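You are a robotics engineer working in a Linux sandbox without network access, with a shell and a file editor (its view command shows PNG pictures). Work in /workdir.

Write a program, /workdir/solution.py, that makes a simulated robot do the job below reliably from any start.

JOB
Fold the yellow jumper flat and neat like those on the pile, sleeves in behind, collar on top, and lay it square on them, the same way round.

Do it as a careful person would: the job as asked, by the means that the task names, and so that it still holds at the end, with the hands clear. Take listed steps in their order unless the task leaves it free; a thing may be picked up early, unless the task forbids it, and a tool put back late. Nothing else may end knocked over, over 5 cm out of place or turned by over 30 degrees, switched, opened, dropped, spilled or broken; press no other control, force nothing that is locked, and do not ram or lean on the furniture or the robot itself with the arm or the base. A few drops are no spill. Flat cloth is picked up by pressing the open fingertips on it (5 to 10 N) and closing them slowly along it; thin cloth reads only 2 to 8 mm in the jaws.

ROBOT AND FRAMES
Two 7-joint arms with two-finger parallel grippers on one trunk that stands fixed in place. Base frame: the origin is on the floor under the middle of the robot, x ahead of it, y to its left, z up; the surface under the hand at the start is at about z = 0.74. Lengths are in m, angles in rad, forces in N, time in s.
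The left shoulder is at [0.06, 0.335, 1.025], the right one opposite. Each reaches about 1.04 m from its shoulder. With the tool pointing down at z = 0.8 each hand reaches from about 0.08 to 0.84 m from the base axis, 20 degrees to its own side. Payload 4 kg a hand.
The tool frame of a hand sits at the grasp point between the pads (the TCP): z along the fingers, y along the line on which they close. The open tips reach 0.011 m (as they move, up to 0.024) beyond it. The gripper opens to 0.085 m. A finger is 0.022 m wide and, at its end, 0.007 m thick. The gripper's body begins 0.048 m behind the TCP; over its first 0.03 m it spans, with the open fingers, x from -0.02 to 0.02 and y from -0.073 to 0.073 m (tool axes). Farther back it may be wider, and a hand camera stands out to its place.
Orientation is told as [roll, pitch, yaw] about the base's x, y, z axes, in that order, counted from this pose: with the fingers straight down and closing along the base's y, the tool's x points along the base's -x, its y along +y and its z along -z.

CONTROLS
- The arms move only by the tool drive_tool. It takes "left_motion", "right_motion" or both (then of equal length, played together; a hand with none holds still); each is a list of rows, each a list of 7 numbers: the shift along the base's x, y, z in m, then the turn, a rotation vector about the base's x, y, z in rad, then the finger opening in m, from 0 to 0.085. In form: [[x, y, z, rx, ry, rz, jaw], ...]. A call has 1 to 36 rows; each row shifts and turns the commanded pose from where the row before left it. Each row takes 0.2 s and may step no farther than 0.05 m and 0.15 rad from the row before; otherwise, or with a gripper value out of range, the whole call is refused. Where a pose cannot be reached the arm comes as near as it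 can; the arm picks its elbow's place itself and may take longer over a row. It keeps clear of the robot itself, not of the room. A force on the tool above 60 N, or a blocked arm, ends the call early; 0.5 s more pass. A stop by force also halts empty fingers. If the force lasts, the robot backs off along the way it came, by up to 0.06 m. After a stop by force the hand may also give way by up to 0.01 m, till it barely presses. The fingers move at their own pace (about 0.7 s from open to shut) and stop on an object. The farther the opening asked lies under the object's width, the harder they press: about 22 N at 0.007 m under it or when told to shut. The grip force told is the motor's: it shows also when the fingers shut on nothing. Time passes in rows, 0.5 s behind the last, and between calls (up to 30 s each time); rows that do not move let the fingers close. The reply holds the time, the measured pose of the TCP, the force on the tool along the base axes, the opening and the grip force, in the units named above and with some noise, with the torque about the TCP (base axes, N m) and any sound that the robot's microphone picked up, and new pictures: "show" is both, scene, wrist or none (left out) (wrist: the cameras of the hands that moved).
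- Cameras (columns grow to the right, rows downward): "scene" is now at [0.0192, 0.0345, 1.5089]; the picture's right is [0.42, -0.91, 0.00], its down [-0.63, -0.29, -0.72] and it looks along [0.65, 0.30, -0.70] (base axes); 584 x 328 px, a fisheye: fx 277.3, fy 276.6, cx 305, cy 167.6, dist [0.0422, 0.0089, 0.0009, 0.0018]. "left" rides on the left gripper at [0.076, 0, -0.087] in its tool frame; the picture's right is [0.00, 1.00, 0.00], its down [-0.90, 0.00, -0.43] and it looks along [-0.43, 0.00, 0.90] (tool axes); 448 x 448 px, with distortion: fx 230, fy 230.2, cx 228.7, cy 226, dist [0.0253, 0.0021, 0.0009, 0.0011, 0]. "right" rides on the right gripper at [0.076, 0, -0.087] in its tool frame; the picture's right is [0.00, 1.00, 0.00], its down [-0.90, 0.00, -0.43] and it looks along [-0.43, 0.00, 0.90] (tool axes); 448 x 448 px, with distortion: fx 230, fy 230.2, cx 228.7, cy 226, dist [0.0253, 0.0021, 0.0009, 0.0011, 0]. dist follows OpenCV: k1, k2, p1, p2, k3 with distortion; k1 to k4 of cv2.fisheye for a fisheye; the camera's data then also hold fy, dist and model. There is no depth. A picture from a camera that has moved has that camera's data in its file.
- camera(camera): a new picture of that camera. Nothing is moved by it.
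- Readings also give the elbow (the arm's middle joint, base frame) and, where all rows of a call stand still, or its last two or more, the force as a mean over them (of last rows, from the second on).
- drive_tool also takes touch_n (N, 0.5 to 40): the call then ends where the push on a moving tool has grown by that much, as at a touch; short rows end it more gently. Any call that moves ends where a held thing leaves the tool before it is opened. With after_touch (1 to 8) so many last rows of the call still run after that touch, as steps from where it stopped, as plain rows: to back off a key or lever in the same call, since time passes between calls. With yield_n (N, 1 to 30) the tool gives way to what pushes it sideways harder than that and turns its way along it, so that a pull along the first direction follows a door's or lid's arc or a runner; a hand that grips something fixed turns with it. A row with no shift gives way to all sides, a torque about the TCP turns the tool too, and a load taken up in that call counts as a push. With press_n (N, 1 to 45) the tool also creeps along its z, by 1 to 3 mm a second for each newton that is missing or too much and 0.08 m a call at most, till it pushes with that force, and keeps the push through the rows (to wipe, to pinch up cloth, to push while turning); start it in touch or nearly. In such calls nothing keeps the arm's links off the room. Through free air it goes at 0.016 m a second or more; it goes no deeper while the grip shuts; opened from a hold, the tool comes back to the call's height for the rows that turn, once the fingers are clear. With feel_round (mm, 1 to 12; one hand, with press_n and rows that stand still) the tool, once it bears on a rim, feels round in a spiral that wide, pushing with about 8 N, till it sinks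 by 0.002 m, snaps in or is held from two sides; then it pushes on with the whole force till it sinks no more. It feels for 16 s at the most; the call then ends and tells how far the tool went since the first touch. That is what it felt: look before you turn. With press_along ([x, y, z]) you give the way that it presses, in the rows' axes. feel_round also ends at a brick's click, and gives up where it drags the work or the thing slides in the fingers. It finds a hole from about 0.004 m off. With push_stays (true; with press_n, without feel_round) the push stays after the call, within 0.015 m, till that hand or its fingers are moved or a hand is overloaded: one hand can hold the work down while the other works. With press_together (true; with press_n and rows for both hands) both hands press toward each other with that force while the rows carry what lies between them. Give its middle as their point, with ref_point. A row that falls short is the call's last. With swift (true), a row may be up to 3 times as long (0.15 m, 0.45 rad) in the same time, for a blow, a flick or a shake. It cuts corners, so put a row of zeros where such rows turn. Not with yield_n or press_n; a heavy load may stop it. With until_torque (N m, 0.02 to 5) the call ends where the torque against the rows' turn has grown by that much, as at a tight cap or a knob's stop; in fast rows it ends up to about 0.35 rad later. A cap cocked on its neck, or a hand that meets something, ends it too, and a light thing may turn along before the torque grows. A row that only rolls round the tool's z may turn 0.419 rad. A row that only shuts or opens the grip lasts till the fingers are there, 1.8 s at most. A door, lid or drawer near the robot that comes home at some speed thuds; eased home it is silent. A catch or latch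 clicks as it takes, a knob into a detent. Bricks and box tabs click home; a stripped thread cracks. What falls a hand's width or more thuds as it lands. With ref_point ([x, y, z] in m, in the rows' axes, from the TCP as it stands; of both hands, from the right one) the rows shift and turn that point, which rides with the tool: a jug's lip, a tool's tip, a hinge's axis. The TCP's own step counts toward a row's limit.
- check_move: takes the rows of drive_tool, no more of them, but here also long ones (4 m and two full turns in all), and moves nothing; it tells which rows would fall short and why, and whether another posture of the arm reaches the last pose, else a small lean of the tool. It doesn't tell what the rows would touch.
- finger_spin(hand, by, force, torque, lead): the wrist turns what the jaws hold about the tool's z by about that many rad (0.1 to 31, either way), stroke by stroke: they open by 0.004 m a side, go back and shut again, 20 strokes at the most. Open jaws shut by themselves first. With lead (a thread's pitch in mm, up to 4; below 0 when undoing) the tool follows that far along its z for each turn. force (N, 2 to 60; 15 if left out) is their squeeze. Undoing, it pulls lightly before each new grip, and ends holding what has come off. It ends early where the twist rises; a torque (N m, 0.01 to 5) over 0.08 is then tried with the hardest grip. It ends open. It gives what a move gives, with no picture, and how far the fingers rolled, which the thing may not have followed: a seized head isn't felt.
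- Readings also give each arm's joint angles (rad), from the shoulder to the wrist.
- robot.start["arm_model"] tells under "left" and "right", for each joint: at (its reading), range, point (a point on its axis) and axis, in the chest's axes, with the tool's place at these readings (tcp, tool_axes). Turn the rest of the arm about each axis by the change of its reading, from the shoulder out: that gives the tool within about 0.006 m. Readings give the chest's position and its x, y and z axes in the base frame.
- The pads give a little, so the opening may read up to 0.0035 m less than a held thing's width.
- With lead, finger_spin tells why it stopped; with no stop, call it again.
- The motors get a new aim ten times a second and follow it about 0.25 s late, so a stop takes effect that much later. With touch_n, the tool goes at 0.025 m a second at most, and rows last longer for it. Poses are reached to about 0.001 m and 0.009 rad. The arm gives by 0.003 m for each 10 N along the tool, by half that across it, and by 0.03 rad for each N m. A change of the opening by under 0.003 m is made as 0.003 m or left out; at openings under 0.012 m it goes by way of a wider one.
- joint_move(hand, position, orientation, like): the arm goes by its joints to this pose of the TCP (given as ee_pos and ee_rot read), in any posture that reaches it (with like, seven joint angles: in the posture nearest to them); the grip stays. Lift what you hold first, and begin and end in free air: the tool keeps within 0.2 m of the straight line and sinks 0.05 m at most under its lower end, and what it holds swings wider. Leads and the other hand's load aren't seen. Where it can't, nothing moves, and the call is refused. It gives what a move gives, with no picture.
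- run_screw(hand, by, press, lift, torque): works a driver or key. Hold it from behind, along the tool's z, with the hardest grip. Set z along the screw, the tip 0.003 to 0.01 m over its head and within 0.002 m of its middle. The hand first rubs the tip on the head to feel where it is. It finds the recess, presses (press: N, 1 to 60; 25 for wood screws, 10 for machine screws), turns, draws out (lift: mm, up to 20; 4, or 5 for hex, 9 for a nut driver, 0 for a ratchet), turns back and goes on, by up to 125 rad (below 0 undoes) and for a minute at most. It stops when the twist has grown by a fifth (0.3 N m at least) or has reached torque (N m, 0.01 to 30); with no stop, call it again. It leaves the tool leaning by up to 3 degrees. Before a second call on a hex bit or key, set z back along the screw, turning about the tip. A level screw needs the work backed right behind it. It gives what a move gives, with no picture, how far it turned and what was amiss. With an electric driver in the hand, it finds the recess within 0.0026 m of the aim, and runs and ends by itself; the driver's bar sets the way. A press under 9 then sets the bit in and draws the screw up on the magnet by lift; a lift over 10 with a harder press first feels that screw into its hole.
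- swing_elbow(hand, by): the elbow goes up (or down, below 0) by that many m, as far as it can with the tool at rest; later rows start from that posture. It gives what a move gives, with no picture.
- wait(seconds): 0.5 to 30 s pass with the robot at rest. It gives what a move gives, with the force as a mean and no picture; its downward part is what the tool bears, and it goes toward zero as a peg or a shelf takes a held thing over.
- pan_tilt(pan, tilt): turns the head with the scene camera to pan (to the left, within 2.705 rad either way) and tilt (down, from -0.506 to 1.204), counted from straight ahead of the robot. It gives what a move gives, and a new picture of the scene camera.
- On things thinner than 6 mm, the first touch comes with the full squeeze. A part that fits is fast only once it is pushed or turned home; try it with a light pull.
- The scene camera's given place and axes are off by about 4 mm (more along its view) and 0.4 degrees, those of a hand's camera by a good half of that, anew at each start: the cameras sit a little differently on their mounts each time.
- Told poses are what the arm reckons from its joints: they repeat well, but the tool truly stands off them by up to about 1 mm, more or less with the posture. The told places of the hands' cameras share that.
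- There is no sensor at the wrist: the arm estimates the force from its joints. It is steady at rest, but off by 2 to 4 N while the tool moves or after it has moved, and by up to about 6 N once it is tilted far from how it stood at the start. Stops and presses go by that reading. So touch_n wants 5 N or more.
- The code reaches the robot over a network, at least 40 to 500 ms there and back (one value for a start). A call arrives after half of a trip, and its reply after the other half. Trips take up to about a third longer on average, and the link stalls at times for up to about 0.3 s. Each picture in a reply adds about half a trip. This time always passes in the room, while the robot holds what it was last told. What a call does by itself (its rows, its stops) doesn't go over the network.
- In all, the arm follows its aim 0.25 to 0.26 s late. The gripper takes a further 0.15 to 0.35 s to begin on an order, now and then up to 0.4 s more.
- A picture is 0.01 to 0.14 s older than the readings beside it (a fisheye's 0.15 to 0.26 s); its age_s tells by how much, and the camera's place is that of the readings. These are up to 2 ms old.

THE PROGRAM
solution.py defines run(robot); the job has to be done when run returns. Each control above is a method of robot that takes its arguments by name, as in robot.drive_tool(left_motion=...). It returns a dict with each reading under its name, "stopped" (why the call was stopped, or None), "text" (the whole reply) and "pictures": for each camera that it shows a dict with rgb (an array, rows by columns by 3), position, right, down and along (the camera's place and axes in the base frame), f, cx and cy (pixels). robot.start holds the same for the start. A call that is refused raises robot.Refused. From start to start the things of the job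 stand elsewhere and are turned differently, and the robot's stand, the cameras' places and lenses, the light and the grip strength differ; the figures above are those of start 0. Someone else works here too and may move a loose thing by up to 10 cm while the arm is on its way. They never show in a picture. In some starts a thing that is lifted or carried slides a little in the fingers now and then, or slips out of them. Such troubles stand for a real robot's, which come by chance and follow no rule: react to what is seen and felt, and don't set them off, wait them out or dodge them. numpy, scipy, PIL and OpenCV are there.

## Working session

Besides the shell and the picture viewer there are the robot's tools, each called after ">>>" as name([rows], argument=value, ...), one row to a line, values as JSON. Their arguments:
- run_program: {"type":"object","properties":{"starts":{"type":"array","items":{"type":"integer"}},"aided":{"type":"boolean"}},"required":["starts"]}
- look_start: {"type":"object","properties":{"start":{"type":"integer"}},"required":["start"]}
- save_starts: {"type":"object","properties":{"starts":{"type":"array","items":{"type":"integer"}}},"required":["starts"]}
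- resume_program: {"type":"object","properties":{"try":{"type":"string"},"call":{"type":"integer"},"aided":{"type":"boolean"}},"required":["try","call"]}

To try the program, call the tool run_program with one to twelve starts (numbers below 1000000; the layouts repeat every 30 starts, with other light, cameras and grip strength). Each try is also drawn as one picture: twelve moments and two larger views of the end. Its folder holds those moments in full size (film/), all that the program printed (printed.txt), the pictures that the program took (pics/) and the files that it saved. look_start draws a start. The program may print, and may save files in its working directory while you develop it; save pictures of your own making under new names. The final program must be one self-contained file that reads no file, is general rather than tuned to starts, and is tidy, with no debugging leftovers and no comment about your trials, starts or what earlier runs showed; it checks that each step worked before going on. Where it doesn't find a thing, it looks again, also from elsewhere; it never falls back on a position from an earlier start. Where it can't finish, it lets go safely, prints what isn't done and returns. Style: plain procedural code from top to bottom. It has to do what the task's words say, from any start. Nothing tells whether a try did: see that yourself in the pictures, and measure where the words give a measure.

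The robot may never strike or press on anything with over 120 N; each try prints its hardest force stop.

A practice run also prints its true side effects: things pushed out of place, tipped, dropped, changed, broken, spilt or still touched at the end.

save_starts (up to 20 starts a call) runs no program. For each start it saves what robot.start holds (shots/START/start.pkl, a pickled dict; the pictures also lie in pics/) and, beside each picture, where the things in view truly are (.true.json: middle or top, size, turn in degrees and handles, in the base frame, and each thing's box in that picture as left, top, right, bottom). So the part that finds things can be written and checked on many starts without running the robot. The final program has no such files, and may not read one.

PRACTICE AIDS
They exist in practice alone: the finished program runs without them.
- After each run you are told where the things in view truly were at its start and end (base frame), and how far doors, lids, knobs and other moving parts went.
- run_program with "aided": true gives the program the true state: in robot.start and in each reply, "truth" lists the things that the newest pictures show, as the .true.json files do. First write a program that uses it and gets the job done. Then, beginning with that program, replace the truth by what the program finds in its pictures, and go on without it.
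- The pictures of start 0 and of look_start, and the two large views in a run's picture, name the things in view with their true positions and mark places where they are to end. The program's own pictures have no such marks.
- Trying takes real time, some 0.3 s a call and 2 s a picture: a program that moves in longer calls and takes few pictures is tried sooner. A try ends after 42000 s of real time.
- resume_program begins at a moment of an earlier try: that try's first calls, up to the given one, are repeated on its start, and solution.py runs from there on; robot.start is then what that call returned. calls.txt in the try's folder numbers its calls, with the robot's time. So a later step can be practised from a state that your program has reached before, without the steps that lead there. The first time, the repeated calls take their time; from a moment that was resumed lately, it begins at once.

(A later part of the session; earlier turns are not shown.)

```bash
cd /workdir/dev; wc -l src/*.py; cat src/0_dev.py src/1_base.py
```

```text
   33 src/0_dev.py
  283 src/1_base.py
  453 src/2_vision.py
  657 src/3_steps.py
    1 src/4_var.py
 1427 total
import time, json, sys, traceback  #DEV
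np.set_printoptions(precision=3, suppress=True)  #DEV
DEV = SimpleNamespace(t0=time.time(), n=0, V={})  #DEV
def log(*a): print(*[round(x, 4) if isinstance(x, float) else x for x in a], file=open('log.txt', 'a'))  #DEV
def caller(): return next((f.name for f in traceback.extract_stack()[::-1] if f.name not in ('caller', 'move', 'note', 'keep', 'carry', 'rise', 'scene_picture', 'picture_from_above', 'snap') and f.name[0] != '<'), '')  #DEV
def keep(p, label):  #DEV
    DEV.n += 1; name = '%03d_%s_%s' % (DEV.n, caller(), label); log('  pic', name)  #DEV
    cv2.imwrite(name + '.png', np.ascontiguousarray(p['rgb'][..., ::-1]))  #DEV
    json.dump({k: (v.tolist() if hasattr(v, 'tolist') else v) for k, v in p.items() if k != 'rgb'}, open(name + '.json', 'w'))  #DEV
def note(r, hands):  #DEV
    log('%s t=%.1f real=%.0f %s' % (caller(), r['time_s'], time.time() - DEV.t0, r['stopped'] or ''), *['| %s %s err %.3f F%s gap %.1f/%.0f j%s' % (h[0], np.array(r[h + '_ee_pos']), np.linalg.norm(job.position[h] - r[h + '_ee_pos']), np.round(r[h + '_force']).astype(int).tolist(), 1000 * r[h + '_finger_gap'], r[h + '_finger_force'], np.round(r[h + '_joint angles'], 1).tolist()) for h in hands], *[l for l in r['text'].split('\n') if 'short' in l or 'sound' in l or 'thud' in l])  #DEV
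    for c, p in r.get('pictures', {}).items(): keep(p, c)  #DEV
def draw(cloth):  #DEV
    np.savez_compressed('%03d_cloth' % DEV.n, mask=cloth.mask, chart=cloth.chart.astype(np.int8), white=cloth.white)  #DEV
def snap(label): keep(job.robot.camera(camera='scene')['pictures']['scene'], label)  #DEV
KEYS = {0: [0.539, 0.083, 16.0], 1: [0.511, -0.242, 3.0], 2: [0.63, -0.343, -9.0], 3: [0.515, 0.145, 13.0], 4: [0.536, -0.083, -1.0], 5: [0.604, 0.484, 160.0], 6: [0.471, -0.343, -23.0], 7: [0.595, -0.391, 13.0], 8: [0.576, -0.051, 29.0], 9: [0.374, 0.22, -3.0], 10: [0.593, -0.241, 27.0], 11: [0.449, -0.005, -1.0], 12: [0.465, -0.298, 6.0], 13: [0.451, 0.055, -7.0], 14: [0.74, 0.49, 185.0], 15: [0.571, 0.061, 18.0], 16: [0.505, -0.405, 4.0], 17: [0.691, 0.31, 176.0], 18: [0.476, -0.271, 3.0], 19: [0.496, -0.381, -3.0], 20: [0.487, 0.026, 35.0], 21: [0.439, -0.401, -3.0], 22: [0.385, -0.313, 8.0], 23: [0.572, -0.099, -2.0], 24: [0.662, -0.326, 32.0], 25: [0.536, -0.477, 31.0], 26: [0.575, -0.008, -17.0], 27: [0.516, -0.028, 4.0], 28: [0.464, -0.235, -5.0], 29: [0.553, -0.028, 20.0]}  #DEV
def variant():  #DEV
    k = min(KEYS, key=lambda k: np.linalg.norm(job.pile[0] - KEYS[k][:2]) + 0.1 * abs(wrap(heading(job.pile[1]) - np.radians(KEYS[k][2]))))  #DEV
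    return dict(VARIANTS.get(k, {}), layout=k)  #DEV
def heights():  #DEV
    for t in job.reply.get("truth") or []:  #DEV
        if t["name"] == "yellow jumper": log("HEIGHT top %.3f centre %.3f" % (t["top_z"] - TABLE, t["centre"][2] - TABLE))  #DEV
def pat(packet, force):  #DEV
    for u in (-0.025, 0.025):  #DEV
        p = spot(packet.frame, u, 0.028 - packet.length / 2); hand = min(HANDS, key=lambda h: distance(h, packet.frame[0]))  #DEV
        grip = plan_grip(hand, p, left_of(packet.frame[1]), 0.075, False, 0.0, floor=0.008)  #DEV
        press_on({hand: grip}, force, hover({hand: grip})); move({hand: [(None, None, None)] * 4}, show="wrist")  #DEV
        move({hand: [(job.position[hand] + [0, 0, up], None, None) for up in (0.02, 0.08)]})  #DEV
def side_views():  #DEV
    picture_from_above(job.pile[0], 0.3); heights(); log("truth", job.reply.get("truth")); park()  #DEV
    hand = max(HANDS, key=lambda h: distance(h, job.pile[0])); yaw = azimuth(hand, job.pile[0]); p = job.pile[0] - 0.17 * toward(yaw)  #DEV
    move({hand: [pose(hand, p, 0.3, yaw, 1.0 * toward(yaw)), pose(hand, p, 0.09, yaw, 1.15 * toward(yaw)), (None, None, None)]}, show="wrist")  #DEV
    park()  #DEV
"""Fold the yellow jumper and lay it square on the pile.

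The jumper is hung from its cuffs, laid down doubled and opened out face down.
Then its sleeves and sides are folded onto its back, its top half is folded
over, and the packet is carried to the pile.  Every step is checked in a picture.

A frame is a pair (origin, axis) in the table's plane; in it, v runs along the
axis and u to the left of it.  Lengths are in m, angles in rad.
"""
from types import SimpleNamespace

import cv2
import numpy as np
from scipy import ndimage, optimize
from scipy.spatial.transform import Rotation

# The robot
HANDS = ("left", "right")
OTHER = {"left": "right", "right": "left"}
SIGN = {"left": 1, "right": -1}
SHOULDER = {"left": np.array([0.06, 0.335, 1.025]), "right": np.array([0.06, -0.335, 1.025])}
UPPER_ARM, FOREARM, HAND_LENGTH = 0.42, 0.314, 0.3095
CAMERA_MOUNT = np.array([0.076, 0.0, -0.087])
WIDE_OPEN = 0.085
UPRIGHT = np.zeros(2)
PRESS, GIVE = 8.0, 0.00045  # the push for a pinch, and how far the hand gives for each newton
TABLE = 0.7405
TRAVEL = TABLE + 0.14
LIFT_DIP = 0.17  # how far the hands lean apart to take up the folded jumper
HAND_ROOM = 0.045  # the free table that a pinch needs beside the cloth

# The jumper when it lies flat, with v from the collar to the hem
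LENGTH, HEM_HALF, CHEST_HALF = 0.365, 0.125, 0.145
SHOULDER_POINT, ARMHOLE = (0.128, 0.04), (0.134, 0.11)
CUFF, SLEEVE = (0.315, 0.28), 0.265
# A folded jumper: half its side, and how far its band lies from its middle
FOLDED_HALF, BAND_OFFSET = 0.085, 0.016
PILE_HEIGHT = 0.051
PILE_TOP = TABLE + PILE_HEIGHT

# Maps of the table, seen from above
CELL = 0.002
CORNER = np.array([0.1, -0.9])
GRID = CORNER + CELL * np.moveaxis(np.mgrid[:525, :1050], 0, -1)
CLOTH, UNSEEN, BARE = 1, 0, -1
TABLE_TINT = np.array([0.735, 1.0, 0.84])

job = SimpleNamespace()


class Setback(Exception):
    """A step did not come out as it should."""


# ---------------------------------------------------------------- geometry

def unit(vector):
    return np.asarray(vector, float) / (np.linalg.norm(vector) + 1e-12)


def toward(angle):
    return np.array([np.cos(angle), np.sin(angle)])


def heading(vector):
    return np.arctan2(vector[1], vector[0])


def left_of(vector):
    return np.array([-vector[1], vector[0]])


def wrap(angle):
    return (angle + np.pi) % (2 * np.pi) - np.pi


def at(point, z):
    return np.array([point[0], point[1], z])


def turned(vector, angle):
    return np.cos(angle) * vector + np.sin(angle) * left_of(vector)


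def angle_between(first, second):
    return wrap(heading(second) - heading(first))


def spot(frame, u, v):
    """The point or points of the table at (u, v) in a frame."""
    origin, axis = frame
    return origin + np.multiply.outer(u, left_of(axis)) + np.multiply.outer(v, axis)


def local(frame, points):
    """The coordinates (u, v) of points in a frame."""
    origin, axis = frame
    return (points - origin) @ left_of(axis), (points - origin) @ axis


def lookup(chart, points, order=0):
    cells = np.moveaxis((points - CORNER) / CELL, -1, 0)
    return ndimage.map_coordinates(chart, cells, order=order, mode="nearest")


def morph(mask, operation, radius):
    size = 2 * int(round(radius / CELL)) + 1
    disc = cv2.getStructuringElement(cv2.MORPH_ELLIPSE, (size, size))
    return cv2.morphologyEx(mask.astype(np.uint8), operation, disc) > 0


def patches(mask, least_area):
    """The connected parts of a mask, the largest first."""
    labels, _ = ndimage.label(mask)
    areas = np.bincount(labels.ravel())[1:] * CELL ** 2
    return [labels == i + 1 for i in np.argsort(-areas) if areas[i] >= least_area]


# ---------------------------------------------------------------- moving the arms

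def azimuth(hand, point):
    return heading(point[:2] - SHOULDER[hand][:2])


def distance(hand, points):
    return np.linalg.norm(points[..., :2] - SHOULDER[hand][:2], axis=-1)


def tool_turn(yaw, tilt=UPRIGHT):
    """The tool with its camera toward yaw, and its fingers tipped by a level vector of some rad."""
    return Rotation.from_rotvec([tilt[1], -tilt[0], 0.0]) * Rotation.from_euler("z", np.pi + yaw)


def shortfall(hand, position, tilt):
    """Zero where the arm, elbow up, reaches the pose; else by how much it misses."""
    lean = np.linalg.norm(tilt, axis=-1, keepdims=True)
    fingers = np.concatenate([np.sinc(lean / np.pi) * tilt, -np.cos(lean)], -1)
    wrist = position - HAND_LENGTH * fingers - SHOULDER[hand]
    span = np.linalg.norm(wrist, axis=-1)
    bend = np.arccos(np.clip((span ** 2 + FOREARM ** 2 - UPPER_ARM ** 2) / (2 * span * FOREARM), -1, 1))
    rise, swing = np.arcsin(wrist[..., 2] / span) - bend, np.arctan2(wrist[..., 1], wrist[..., 0])
    forearm = np.stack([np.cos(rise) * np.cos(swing), np.cos(rise) * np.sin(swing), np.sin(rise)], -1)
    pitch = np.arccos(np.clip((forearm * fingers).sum(-1), -1, 1))
    return np.maximum(span - 0.715, 0) + np.maximum(0.28 - span, 0) + 0.1 * np.maximum(pitch - 1.8, 0)


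def attitude(hand, position, yaw, tilt=UPRIGHT):
    """The tool turn that reaches a position with a tilt as near as may be to the one wanted."""
    change = np.moveaxis(np.mgrid[-60:61, -60:61], 0, -1).reshape(-1, 2) * 0.03
    tilts = tilt + change
    cost = 200 * shortfall(hand, position, tilts) + np.linalg.norm(change, axis=1)
    cost[np.linalg.norm(tilts, axis=1) > np.interp(position[2], [TABLE + 0.05, TRAVEL], [1.05, 1.7])] = np.inf
    return tool_turn(yaw, tilts[np.argmin(cost)])


def level_attitude(hand, position, yaw, tilt=UPRIGHT):
    """The same, for a pinch: to reach, the tool only tips about its closing line, and the yaw gives way."""
    leans, swings = np.mgrid[-35:36, -30:31].reshape(2, -1) * 0.03
    ahead, along = toward(yaw + swings).T, left_of(toward(yaw + swings)).T
    tilts = leans[:, None] * ahead + (tilt @ left_of(toward(yaw))) * along
    best = np.argmin(200 * shortfall(hand, position, tilts) + abs(leans - tilt @ toward(yaw)) + 1.5 * abs(swings))
    return tool_turn(yaw + swings[best], tilts[best])


def yaw_of(turn):
    """Where the hand's camera would point if the tool were set upright."""
    x, y, z, w = turn.as_quat()
    return wrap(2 * np.arctan2(z, w) - np.pi)


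def tilt_of(turn):
    fingers = turn.apply([0, 0, -1])
    return unit(fingers[:2]) * np.arctan2(np.linalg.norm(fingers[:2]), -fingers[2])


def nearest_yaw(yaw, wanted):
    """Of the two yaws that close the fingers along one line, the one nearer to wanted."""
    return wanted + wrap(2 * (yaw - wanted)) / 2


def finger_reach(opening):
    """How far the fingertips reach beyond the TCP."""
    return np.interp(opening, [0, 0.03, 0.045, 0.06, WIDE_OPEN], [0.0242, 0.0238, 0.022, 0.019, 0.011])


def finger_drop(turn, opening):
    """How far the lowest corner of the fingertips lies under the TCP."""
    return abs(turn.as_matrix()[2]) @ [0.011, opening / 2 + 0.007, finger_reach(opening)]


def take_readings(reply, hands=HANDS):
    """Keep a reply, and go on from the measured pose of the given hands."""
    job.reply = reply
    for hand in hands:
        job.position[hand] = np.array(reply[hand + "_ee_pos"])
        job.turn[hand] = Rotation.from_euler("xyz", reply[hand + "_ee_rot"])


def move(ways, step=0.048, **options):
    """Drive hands together through waypoints (position, turn, opening); None keeps a value."""
    rows, empty = {hand: [] for hand in ways}, all(job.opening[hand] > 0 for hand in ways)
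    for points in zip(*ways.values()):
        legs, count = {}, 1
        for hand, (position, turn, opening) in zip(ways, points):
            position = job.position[hand] if position is None else position
            turn = job.turn[hand] if turn is None else turn
            opening = job.opening[hand] if opening is None else opening
            legs[hand] = np.r_[position - job.position[hand], (turn * job.turn[hand].inv()).as_rotvec()]
            job.position[hand], job.turn[hand], job.opening[hand] = position, turn, opening
            needed = max(np.linalg.norm(legs[hand][:3]) / step, np.linalg.norm(legs[hand][3:]) / 0.145)
            count = max(count, int(np.ceil(needed)))
        for hand in ways:
            rows[hand] += [(legs[hand] / count).round(7).tolist() + [float(job.opening[hand])]] * count
    show = options.pop("show", "none")
    total = len(rows[hand])
    for first in range(0, total, 36):
        motions = {hand + "_motion": rows[hand][first:first + 36] for hand in ways}
        reply = job.robot.drive_tool(show=show if first + 36 >= total else "none", **motions, **options)
        note(reply, ways)  #DEV
        if reply["stopped"]:
            ends = {hand: [(job.position[hand], job.turn[hand], job.opening[hand])] for hand in ways}
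            take_readings(reply, ways)
            # Open fingers that come off a push feel as if they had lost something.
            if empty and "left the tool" in reply["stopped"]:
                return move(ends, step, show=show)
            job.opening.update({hand: rows[hand][first][-1] for hand in ways})
            raise Setback("a move was stopped: %s" % reply["stopped"])
    miss = {hand: np.linalg.norm(job.position[hand] - reply[hand + "_ee_pos"]) for hand in ways}
    # Near the table the arm gives under the push, so there the commanded pose is kept.
    take_readings(reply, [hand for hand in ways if job.position[hand][2] > TRAVEL - 0.01 or miss[hand] > 0.015])
    if max(miss.values()) > 0.04:
        raise Setback("a hand did not get where it was sent")
    return reply


def pose(hand, point, height, yaw, tilt=UPRIGHT, opening=None):
    """A waypoint at a height over a point of the table."""
    position = at(point, TABLE + height)
    return position, attitude(hand, position, yaw, tilt), opening


def rise(hands):
    """Take low hands straight up to where they can travel."""
    low = [hand for hand in hands if job.position[hand][2] < TRAVEL - 0.01]
    if low:
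        move({hand: [(at(job.position[hand], TRAVEL), None, None)] for hand in low})


def parking(hand):
    """The waypoint at which a hand waits beside the work, out of the cameras' way."""
    point = np.array([0.33, SIGN[hand] * np.clip(SIGN[hand] * job.middle[1] + 0.55, 0.5, 0.95)])
    return pose(hand, point, 0.32, azimuth(hand, point), opening=WIDE_OPEN)


def park():
    """Let both hands wait beside the work, in their plain posture."""
    rise(HANDS)
    ways = {hand: [parking(hand)] for hand in HANDS}

    def away(hand):
        return np.linalg.norm(job.position[hand] - ways[hand][0][0]) > 0.03

    try:
        if any(map(away, HANDS)):
            move(ways)
    except Setback as setback:
        print(setback)
    for hand in HANDS:
        joints = job.reply[hand + "_joint angles"]
        if away(hand) or max(abs(joints[2]), abs(joints[4]), abs(joints[6])) > 1.2 or joints[5] < 0:
            set_posture(hand, *ways[hand][0][:2])


def set_posture(hand, position, turn):
    plain = [-SIGN[hand] * azimuth(hand, position), 0.5, 0.0, 1.3, 0.0, 1.3, 0.0]
    try:
        take_readings(job.robot.joint_move(hand=hand, position=position.tolist(), like=plain,
                                           orientation=turn.as_euler("xyz").tolist()), [hand])
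        note(job.reply, [hand])  #DEV
    except job.robot.Refused as refusal:
        print("the %s arm keeps its posture: %s" % (hand, refusal))
```

```bash
cd /workdir/dev; cat src/2_vision.py
```

```text
# ---------------------------------------------------------------- seeing

def project(picture, points):
    """The pixels at which points of the base frame appear."""
    points = points - picture["position"]
    x, y, z = (points @ np.asarray(picture[axis]) for axis in ("right", "down", "along"))
    k = picture["dist"]
    if picture["model"] == "fisheye":
        radius = np.hypot(x, y) + 1e-12
        angle = np.arctan2(radius, z)
        scale = angle * np.polyval([k[3], k[2], k[1], k[0], 1], angle ** 2) / radius
        a, b, outside = x * scale, y * scale, angle > 1.3
    else:
        x, y = x / np.maximum(z, 1e-3), y / np.maximum(z, 1e-3)
        square = x * x + y * y
        scale = np.polyval([k[4], k[1], k[0], 1], square)
        a = x * scale + 2 * k[2] * x * y + k[3] * (square + 2 * x * x)
        b = y * scale + k[2] * (square + 2 * y * y) + 2 * k[3] * x * y
        outside = (square > 4) | (z < 1e-3)
    pixels = np.stack([a * picture["f"] + picture["cx"], b * picture["fy"] + picture["cy"]], -1)
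    return np.where(outside[..., None], -1e4, pixels).astype(np.float32)


def balanced(picture):
    """A picture's colours, smoothed and freed of their cast by way of the table's green."""
    rgb = cv2.GaussianBlur(picture["rgb"].astype(np.float32), (3, 3), 0.7) + 3
    red, green, blue = np.moveaxis(rgb, -1, 0)
    table = (green > 1.13 * red) & (green > 0.98 * blue) & (green > 50)
    if table.mean() > 0.1:
        tint = np.median(rgb[table] / green[table, None], 0)
        rgb *= np.clip(TABLE_TINT / tint, 0.8, 1.25)
    return rgb


def colours(picture, points, z, without_pile=False):
    """The colours seen at a grid of points at height z; black where the picture shows none."""
    rgb = balanced(picture)
    if without_pile:
        corners = spot(job.pile, np.array([1, 1, -1, -1]) * 0.115, np.array([1, -1, -1, 1]) * 0.115)
        box = [at(corner, level) for corner in corners for level in (TABLE, PILE_TOP)]
        edges = np.linspace(box, np.roll(box, 2, 0), 8).reshape(-1, 3)
        pixels = project(picture, edges)
        pixels = pixels[pixels[:, 0] > -1e3].astype(np.int32)
        if len(pixels) > 2:
            cv2.fillConvexPoly(rgb, cv2.convexHull(pixels), (0, 0, 0))
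    pixels = project(picture, np.concatenate([points, np.broadcast_to(z, points.shape[:-1])[..., None]], -1))
    return cv2.remap(rgb, pixels, None, cv2.INTER_LINEAR)


def sort_colours(rgb):
    """CLOTH for yellow, BARE for the table's green, UNSEEN for all else."""
    red, green, blue = np.moveaxis(rgb, -1, 0)
    yellow = (red > 1.06 * green) & (red < 1.9 * green) & (green > 1.45 * blue) & (red > 35)
    table = (green > 1.09 * red) & (green > 0.97 * blue) & (green > 35)
    return yellow.astype(np.int8) - table


def knitwear(rgb, bridge=0.02):
    """Masks of all yellow knitwear in a view from above, and of the white pattern in it."""
    labels = sort_colours(rgb)
    yellow = morph(labels == CLOTH, cv2.MORPH_OPEN, CELL) & job.table
    knit = morph(yellow, cv2.MORPH_CLOSE, bridge) & (labels != BARE)
    if not yellow.any():
        return knit, knit
    red, _, blue = np.median(rgb[yellow], 0)
    return knit, knit & (rgb[..., 2] > blue + 0.22 * red) & (rgb[..., 0] > 0.9 * red)


def find_table(pictures):
    """Map the table's top, and the part of it on which nothing but knitwear lies."""
    top, yellow = np.zeros((2,) + GRID.shape[:2], bool)
    for picture in pictures:
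        rgb = colours(picture, GRID, TABLE)
        labels, green = sort_colours(rgb), rgb[..., 1]
        bright = (labels == BARE) & (green > 0.55 * np.percentile(green[labels == BARE], 80))
        for patch in patches(morph(bright, cv2.MORPH_OPEN, 0.02), 0.15)[:1]:
            top |= patch
        yellow |= labels == CLOTH
    if not top.any():
        return False
    hull = np.zeros(top.shape, np.uint8)
    cv2.fillConvexPoly(hull, cv2.convexHull(cv2.findNonZero(top.astype(np.uint8))), 1)
    job.table = hull > 0
    job.free = morph(top | yellow & job.table, cv2.MORPH_CLOSE, 0.03) & job.table
    return True


def find_piles(picture):
    """The middles of the patches of knitwear that could be the pile, the likeliest first."""
    knit, white = knitwear(colours(picture, GRID, PILE_TOP), 0.04)
    found = []
    for patch in patches(morph(knit, cv2.MORPH_OPEN, 0.03), 0.015):
        found.append(((white & patch).sum() / patch.sum(), GRID[patch].mean(0)))
    return [middle for share, middle in sorted(found, key=lambda item: -item[0])]


def find_cloth(pictures, z=TABLE + 0.004):
    """Map the loose jumper from pictures, the most exact one first."""
    rgb = colours(pictures[0], GRID, z, True)
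    knit, white = knitwear(rgb)
    labels = np.where(knit, CLOTH, np.minimum(sort_colours(rgb), UNSEEN))
    for picture in pictures[1:]:
        unseen = morph(labels == UNSEEN, cv2.MORPH_OPEN, 0.008)
        labels = np.where(unseen, sort_colours(colours(picture, GRID, z, True)), labels)
    near = patches(morph((labels == CLOTH) & job.table, cv2.MORPH_DILATE, 0.01), 0.012)
    if not near:
        return None
    mask = morph(near[0] & (labels == CLOTH), cv2.MORPH_CLOSE, 0.003)
    chart = np.where(mask, CLOTH, np.where(job.table & (labels == UNSEEN), UNSEEN, BARE))
    return SimpleNamespace(mask=mask, points=GRID[mask], white=white & mask, picture=pictures[0], z=z,
                           chart=chart,  #DEV
                           soft=cv2.GaussianBlur(chart.astype(np.float32), (0, 0), 0.004 / CELL))


def picture_from_above(point, height):
    """Look down on a point with the camera of the nearer hand."""
    hand = min(HANDS, key=lambda h: distance(h, point))
    yaw = azimuth(hand, point)
    for lean in np.arange(0.2, 1.2, 0.05):
        turn = tool_turn(yaw, lean * toward(yaw))
        sight = toward(yaw) * np.tan(lean - 0.2) * height
        position = at(point - sight, TABLE + height) - turn.apply(CAMERA_MOUNT * [-1, 1, -1])
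        if shortfall(hand, position, lean * toward(yaw)) == 0:
            break
    return move({hand: [(position, turn, WIDE_OPEN), (None, None, None)]}, show="wrist")["pictures"][hand]


def scene_picture(point=None):
    """A picture from the head, which is first turned to a point if one is given."""
    if point is not None:
        tilt = np.clip(np.arctan2(0.77, np.linalg.norm(point)), 0.6, 1.1)
        job.robot.pan_tilt(pan=float(heading(point)), tilt=float(tilt))
    picture = job.robot.camera(camera="scene")["pictures"]["scene"]
    keep(picture, "scene")  #DEV
    return picture


def find_band(picture, z, point):
    """The frame of the straight white band near a point (its axis runs across it), and the knitwear around it."""
    knit, white = knitwear(colours(picture, GRID, z))
    white &= np.linalg.norm(GRID - point, axis=-1) < 0.17
    for patch in patches(morph(white, cv2.MORPH_CLOSE, 0.012), 0.003):
        points = GRID[ndimage.binary_fill_holes(patch)]
        spreads, axes = np.linalg.eigh(np.cov(points.T))
        width, length = np.sqrt(12 * spreads)
        if 0.13 < length < 0.215 and 0.035 < width < 0.085:
            around = max(patches(knit, 0), key=lambda part: (part & patch).sum())
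            return (points.mean(0), axes[:, 0]), GRID[around]
    return None, None


def measure_pile(point):
    """Measure the pile's place and direction from above.  Returns whether it showed."""
    band, knit = find_band(picture_from_above(point, 0.38), PILE_TOP, point)
    park()
    if band is None:
        return False
    u, v = local(band, knit)
    # More of the pile lies on the collar's side of the band.
    axis = band[1] * np.sign(v[(abs(u) < 0.1) & (abs(v) < 0.125)].mean())
    job.pile = (band[0] + BAND_OFFSET * axis, axis)
    u, v = local(job.pile, GRID)
    free = job.free & (np.maximum(abs(u), abs(v)) > FOLDED_HALF + 0.018)
    job.room = CELL * (ndimage.distance_transform_edt(free) - ndimage.distance_transform_edt(~free))
    log("pile", job.pile)  #DEV
    return True


def follow_pile(scene):
    """Measure the pile again if a scene picture shows that it has been moved."""
    band, _ = find_band(scene, PILE_TOP, job.pile[0])
    top = spot(job.pile, *np.mgrid[-0.08:0.08:20j, -0.08:0.08:20j])
    shifted = band is not None and np.linalg.norm(band[0] - spot(job.pile, 0, -BAND_OFFSET)) > 0.036
    if shifted or (sort_colours(colours(scene, top, PILE_TOP)) == BARE).mean() > 0.28:
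        any(measure_pile(point) for point in find_piles(scene) if np.linalg.norm(point - job.pile[0]) < 0.16)


def survey():
    """Find the table and the pile, looking about until both show."""
    for hand in HANDS:
        set_posture(hand, np.array([0.42, 0.5 * SIGN[hand], 1.08]), tool_turn(0.0))
    park()
    pictures = [job.robot.start["pictures"]["scene"]]
    for pan in (0.0, 0.6, -0.6):
        pictures.append(scene_picture(0.55 * toward(heading(job.middle) + pan)))
        if find_table(pictures) and any(measure_pile(point) for point in find_piles(pictures[-1])):
            return
    raise Setback("the table or the pile was not found")


def look(height=0.5, z=TABLE + 0.004):
    """Map the jumper as it lies, and follow the pile if that has been moved."""
    for pan in (0.0, 0.6, -0.6):
        park()
        scene = scene_picture(np.linalg.norm(job.middle) * toward(heading(job.middle) + pan))
        follow_pile(scene)
        cloth = find_cloth([scene], z)
        if cloth is None:
            continue
        job.middle = (cloth.points.min(0) + cloth.points.max(0)) / 2
        picture = picture_from_above(job.middle, height)
        heights()  #DEV
        park()
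        cloth = find_cloth([picture, scene], z)
        if cloth is not None:
            draw(cloth)  #DEV
            return cloth
    raise Setback("the jumper was not found")


def edge_along(cloth, start, direction, most=0.4):
    """How far the cloth goes from a point inside it."""
    steps = np.arange(0, most, 0.001)
    outside = lookup(cloth.soft, start + np.outer(steps, direction), 1) < 0.01
    return steps[np.argmax(outside)] if outside.any() else most


def end_of(cloth, tip):
    """The frame of a narrow end of cloth near a point: the middle of its edge, and the way out."""
    for _ in range(2):
        gap = np.linalg.norm(cloth.points - tip, axis=1)
        front, back = cloth.points[gap < 0.04], cloth.points[(gap > 0.04) & (gap < 0.075)]
        axis = unit(front.mean(0) - back.mean(0))
        u, v = local((tip, axis), front)
        tip = spot((tip, axis), u[v > v.max() - 0.025].mean(), np.percentile(v, 96))
    return tip, axis


def find_tip(cloth):
    """The end of cloth that sticks out farthest from the bulk."""
    bulk = morph(morph(cloth.mask, cv2.MORPH_CLOSE, 0.012), cv2.MORPH_OPEN, 0.045)
    if bulk.any():
        gap = ndimage.distance_transform_edt(~bulk)[cloth.mask]
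    else:
        gap = np.linalg.norm(cloth.points - cloth.points.mean(0), axis=1)
    return end_of(cloth, cloth.points[np.argmax(gap)])


def find_hem(cloth):
    """The frame of the hem (its middle, and the way out of the jumper), if it lies open."""
    across, down = np.linspace(-0.11, 0.11, 16), np.linspace(-0.055, -0.012, 8)
    inner = [(u, -0.009) for u in across] + [(s * (HEM_HALF - 0.011), v) for s in (1, -1) for v in down]
    outer = [(u, 0.009) for u in across] + [(s * (HEM_HALF + 0.011), v) for s in (1, -1) for v in down]
    u, v = np.array(inner + outer).T
    weights = np.repeat([CLOTH, BARE], len(inner)) / len(u)

    def fit(origins, angle):
        points = origins[:, None] + spot((np.zeros(2), toward(angle)), u, v)
        return lookup(cloth.soft, points, 1) @ weights

    rim = GRID[rim_of(cloth)]
    angles = np.arange(0, 2 * np.pi, 0.09)
    scores = np.array([fit(rim, angle) for angle in angles])
    i, j = np.unravel_index(np.argmax(scores), scores.shape)
    guess = np.r_[rim[j], angles[i]]
    best = optimize.minimize(lambda p: -fit(p[None, :2], p[2])[0], guess, method="Nelder-Mead",
                             options={"initial_simplex": np.vstack([guess, guess + np.diag([0.005, 0.005, 0.04])])})
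    log("hem", best.x, "score", -best.fun)  #DEV
    return (best.x[:2], toward(best.x[2])) if -best.fun > 0.62 else None


def find_body(cloth, hem):
    """The frame of the body (the collar's top, and the way to the hem) and its length.

    The length is zero if the cloth is too wide there for a hem.
    """
    levels = np.linspace(-0.15, -0.04, 12)
    sides = np.array([[edge_along(cloth, spot(hem, 0, v), s * left_of(hem[1])) for s in (1, -1)] for v in levels])
    plain = abs(sides.mean(1) - np.interp(levels, [-0.12, 0], [CHEST_HALF, HEM_HALF])) < 0.013
    axis, middle = hem[1], spot(hem, 0, -0.1)
    if plain.sum() >= 9:
        slope, offset = np.polyfit(levels[plain] + 0.1, (sides[plain, 0] - sides[plain, 1]) / 2, 1)
        axis, middle = toward(heading(axis) + slope / 2), spot(hem, offset, -0.1)
    ends = [[edge_along(cloth, spot((middle, axis), u, 0), s * axis) for u in np.linspace(-0.045, 0.045, 7)]
            for s in (-1, 1)]
    above, below = np.median(ends, 1)
    return (middle - above * axis, axis), (above + below) * (sides[-1].mean() < CHEST_HALF + 0.005)


def find_cuff(cloth, body, side):
    """The frame of the cuff on one side of the body, if its sleeve lies out."""
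    u, v = local(body, cloth.points)
    beside = side * u > CHEST_HALF + 0.012
    gap = np.hypot(side * u - ARMHOLE[0], v - ARMHOLE[1]) * beside
    return end_of(cloth, cloth.points[np.argmax(gap)]) if gap.max() > 0.09 else None


def rim_of(cloth):
    return cloth.mask & ~morph(cloth.mask, cv2.MORPH_ERODE, CELL)


def follow_body(body, outline, cloth, reach):
    """The body's frame in a new map, from the parts of an earlier outline (u, v) that have kept their shape."""
    u, v = (values[abs(outline[0]) < CHEST_HALF + 0.01] for values in outline)
    weights = np.where((abs(u) < 0.06) & (v < 0.03), 4.0, 1.0)  # the collar counts most
    closeness = np.exp(-(CELL * ndimage.distance_transform_edt(~rim_of(cloth)) / 0.005) ** 2)

    def frame_of(change):
        axis = turned(body[1], change[2] / 0.15)
        return spot(body, change[0], LENGTH / 2 + change[1]) - LENGTH / 2 * axis, axis

    def misfit(change):
        fit = np.average(lookup(closeness, spot(frame_of(change), u, v), 1), weights=weights)
        return 0.064 * np.linalg.norm(change) / reach - fit

    change = optimize.brute(misfit, [(-reach, reach)] * 3, Ns=int(4 + reach / 0.0032), finish=None)
    change = optimize.fmin(misfit, change, initial_simplex=change + np.eye(4, 3) * 0.002, disp=False)
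    log("body", *frame_of(change), "moved", change, -misfit(change))  #DEV
    return frame_of(change), -misfit(change)


def measure_packet(cloth, axis):
    """The frame of the folded jumper's middle, its length, and the (u, v) and angle of its band."""
    slopes = np.gradient(cv2.GaussianBlur(cloth.mask.astype(np.float32), (0, 0), 0.006 / CELL))
    normals = slopes[0] + 1j * slopes[1]
    squareness = (abs(normals) * np.exp(4j * (np.angle(normals) - heading(axis)))).sum()
    frame = (cloth.points.mean(0), turned(axis, np.angle(squareness) / 4))
    low, high = np.percentile(local(frame, cloth.points), [0.5, 99.5], axis=1)
    frame, size = (spot(frame, *(low + high) / 2), frame[1]), high - low + CELL
    band, _ = find_band(cloth.picture, cloth.z, frame[0])
    fill = len(cloth.points) * CELL ** 2 / size.prod()
    log("packet", frame, size, "fill", fill, band and (np.array(local(frame, band[0])), angle_between(frame[1], band[1])))  #DEV
    if band is None or abs(size - 2 * FOLDED_HALF).max() > 0.033 or fill < 0.83 or abs(band[1] @ frame[1]) < 0.97:
        raise Setback("the packet is not neat")
    slant = wrap(2 * angle_between(frame[1], band[1])) / 2
    return SimpleNamespace(frame=frame, length=size[1], band=np.array(local(frame, band[0])), slant=slant)


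def shift_seen(picture, cloth, point):
    """How far the cloth around a point lies from where it was mapped."""
    window = point + CELL * np.moveaxis(np.mgrid[-25:26, -25:26], 0, -1)
    labels = sort_colours(colours(picture, window, cloth.z, True)).astype(np.float32)
    mapped = lookup(cloth.soft, point + CELL * np.moveaxis(np.mgrid[-37:38, -37:38], 0, -1), 1)
    shifts = -CELL * np.moveaxis(np.mgrid[-12:13, -12:13], 0, -1)
    agreement = cv2.matchTemplate(mapped, labels, cv2.TM_CCORR) / max(abs(labels).sum(), 1)
    best = np.unravel_index(np.argmax(agreement - 2 * np.linalg.norm(shifts, axis=-1)), agreement.shape)
    log("shift", shifts[best], "agreement", agreement[best])  #DEV
    if agreement[best] < 0.5 or (labels == CLOTH).sum() < 30:
        raise Setback("the jumper is not where it was seen")
    return shifts[best]


# ---------------------------------------------------------------- choosing places

def arm_gap(left, right):
    """How far each hand keeps from the other arm, seen from above; zero if the arms cross."""
    gaps = []
    for hand, own, other in (("left", left, right), ("right", right, left)):
        arm = (own - SHOULDER[hand][:2]) / distance(hand, own)[..., None]
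        offset = other - own
        beyond = (arm * offset).sum(-1)
        beside = SIGN[hand] * (arm[..., 1] * offset[..., 0] - arm[..., 0] * offset[..., 1])
        gaps.append(np.hypot(np.maximum(beyond, 0), np.maximum(beside, 0)))
    return np.minimum(*gaps)


def strain(hand, points):
    """Grows steeply as points near the end of the arm's reach or the robot's trunk."""
    reach = distance(hand, points)
    return (np.maximum(reach - 0.6, 0) / 0.3) ** 3 + (np.maximum(reach - 0.93, 0) / 0.02) ** 2 \
        + (np.maximum(0.3 - reach, 0) / 0.05) ** 2


def footprint(outline):
    """Points (u, v) all over a shape that is given by its half width at several v."""
    halves, levels = np.array(outline).T
    return [(share * np.interp(v, levels, halves), v)
            for v in np.r_[levels, np.linspace(levels[0], levels[-1], 9)[1:-1]] for share in (-1, -0.5, 0, 0.5, 1)]


def room_for(frames, covered):
    """How far the covered points keep from the pile, other things and the table's edge."""
    return np.min([lookup(job.room, spot(frames, u, v)) for u, v in covered], 0)


def body_footprint(first):
    """The flat body with its collar at v = first, and the room that the fingers need at its sides."""
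    return footprint([(SHOULDER_POINT[0], first), (CHEST_HALF + HAND_ROOM, first + ARMHOLE[1]),
                      (HEM_HALF + HAND_ROOM, first + LENGTH)])


def nearer_strain(frames, touched):
    """The strain of going to some points (u, v), each with the hand that reaches it better."""
    return sum(np.minimum(*(strain(hand, spot(frames, u, v)) for hand in HANDS)) for u, v in touched)


def choose_place(covered, holds, wanted_axis, touched=(), dragged_from=()):
    """The frame of the place where a piece of work lies free and is easiest to reach.

    holds lists the pairs of points (u, v) that the left and the right hand go to, with None for
    a hand that stays away.  Either hand may go to the touched points.
    """
    origins = GRID[::6, ::6][job.table[::6, ::6]]
    route = 0.3 * np.linalg.norm(origins - job.middle, axis=1)
    for start in dragged_from:
        room = np.min([lookup(job.room, start + share * (origins - start)) for share in np.linspace(0.1, 1, 10)], 0)
        route += (np.maximum(min(0.07, lookup(job.room, start[None])[0]) - room, 0) / 0.02) ** 2
    options = []
    for angle in np.arange(0, 2 * np.pi, np.pi / 24):
        frames = (origins, toward(angle))
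        room = room_for(frames, covered)
        cost = (np.maximum(0.045 - room, 0) / 0.03) ** 2 + (np.maximum(0.01 - room, 0) / 0.01) ** 2
        cost += route + 0.6 * (1 - frames[1] @ wanted_axis) + nearer_strain(frames, touched)
        for pair in holds:
            points = {hand: spot(frames, *uv) for hand, uv in zip(HANDS, pair) if uv}
            cost += sum(strain(hand, point) for hand, point in points.items())
            if len(points) == 2:
                cost += (np.maximum(0.13 - arm_gap(*points.values()), 0) / 0.03) ** 2
        options.append((cost.min(), (origins[np.argmin(cost)], frames[1])))
    log("place", min(options, key=lambda option: option[0]))  #DEV
    return min(options, key=lambda option: option[0])[1]


def place_for_trail(taker):
    """From the spot where the lowest end comes down, toward the hand that holds the jumper."""
    holds = [((0, 0.0), None), (None, (0, 0.02)), (None, (0, -0.03)), ((0, 0.02), (0, 0.34))]
    return choose_place(footprint([(0.05, -0.05), (0.07, 0.1), (0.1, 0.33)]), [pair[::SIGN[taker]] for pair in holds],
                        np.array([0, -SIGN[taker]]), dragged_from=(job.middle, job.position[OTHER[taker]][:2]))


def place_for_folding(side):
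    """The frame in which the jumper is laid down; opening it out draws its collar to v = 0.07."""
    covered = body_footprint(0.07) + footprint([(HEM_HALF, -0.05), (HEM_HALF, 0.07)])
    root = np.add(ARMHOLE, (0, 0.05))
    for u, v in footprint([(0.05, 0), (0.025, 0.24)]):
        covered += [spot((root, unit(CUFF - root)), u, v) * [sign, 1] for sign in (1, -1)]
    holds = [((side * u, v), (-side * u, v)) for u, v in (CUFF, (0.32, -0.08), (0.1, -0.03), (0.11, 0.27))]
    return choose_place(covered, holds, job.pile[1], touched=[(0.11, 0.38), (-0.11, 0.38)])


def better_place(frame, covered, trouble, turns=(0,)):
    """The frame to which cloth should be slid to be less trouble; None if it lies well enough."""
    shifts = 0.015 * np.mgrid[-40:41, -40:41].reshape(2, -1).T
    margin = min(0.025, room_for((frame[0][None], frame[1]), covered)[0])
    options = []
    for turn in turns:
        frames = (frame[0] + shifts, turned(frame[1], turn))
        room = np.min([room_for((frame[0] + share * shifts, turned(frame[1], share * turn)), covered)
                       for share in np.linspace(0.1, 1, 10)], 0)
        cost = trouble(frames) + 0.4 * np.linalg.norm(shifts, axis=1) + 0.1 * abs(turn) + 50 * np.maximum(margin - room, 0)
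        options.append((cost.min(), (frames[0][np.argmin(cost)], frames[1])))
    cost, goal = min(options, key=lambda option: option[0])
    staying = trouble((frame[0][None], frame[1]))[0]
    log("better", frame, goal, staying, cost)  #DEV
    return goal if cost < staying - 0.15 else None


def sides_of(frame):
    """For each hand, the side of a frame on which it works without crossing the other."""
    side = max((1, -1), key=lambda s: arm_gap(spot(frame, s * 0.08, 0), spot(frame, -s * 0.08, 0)))
    return {hand: side * SIGN[hand] for hand in HANDS}
```

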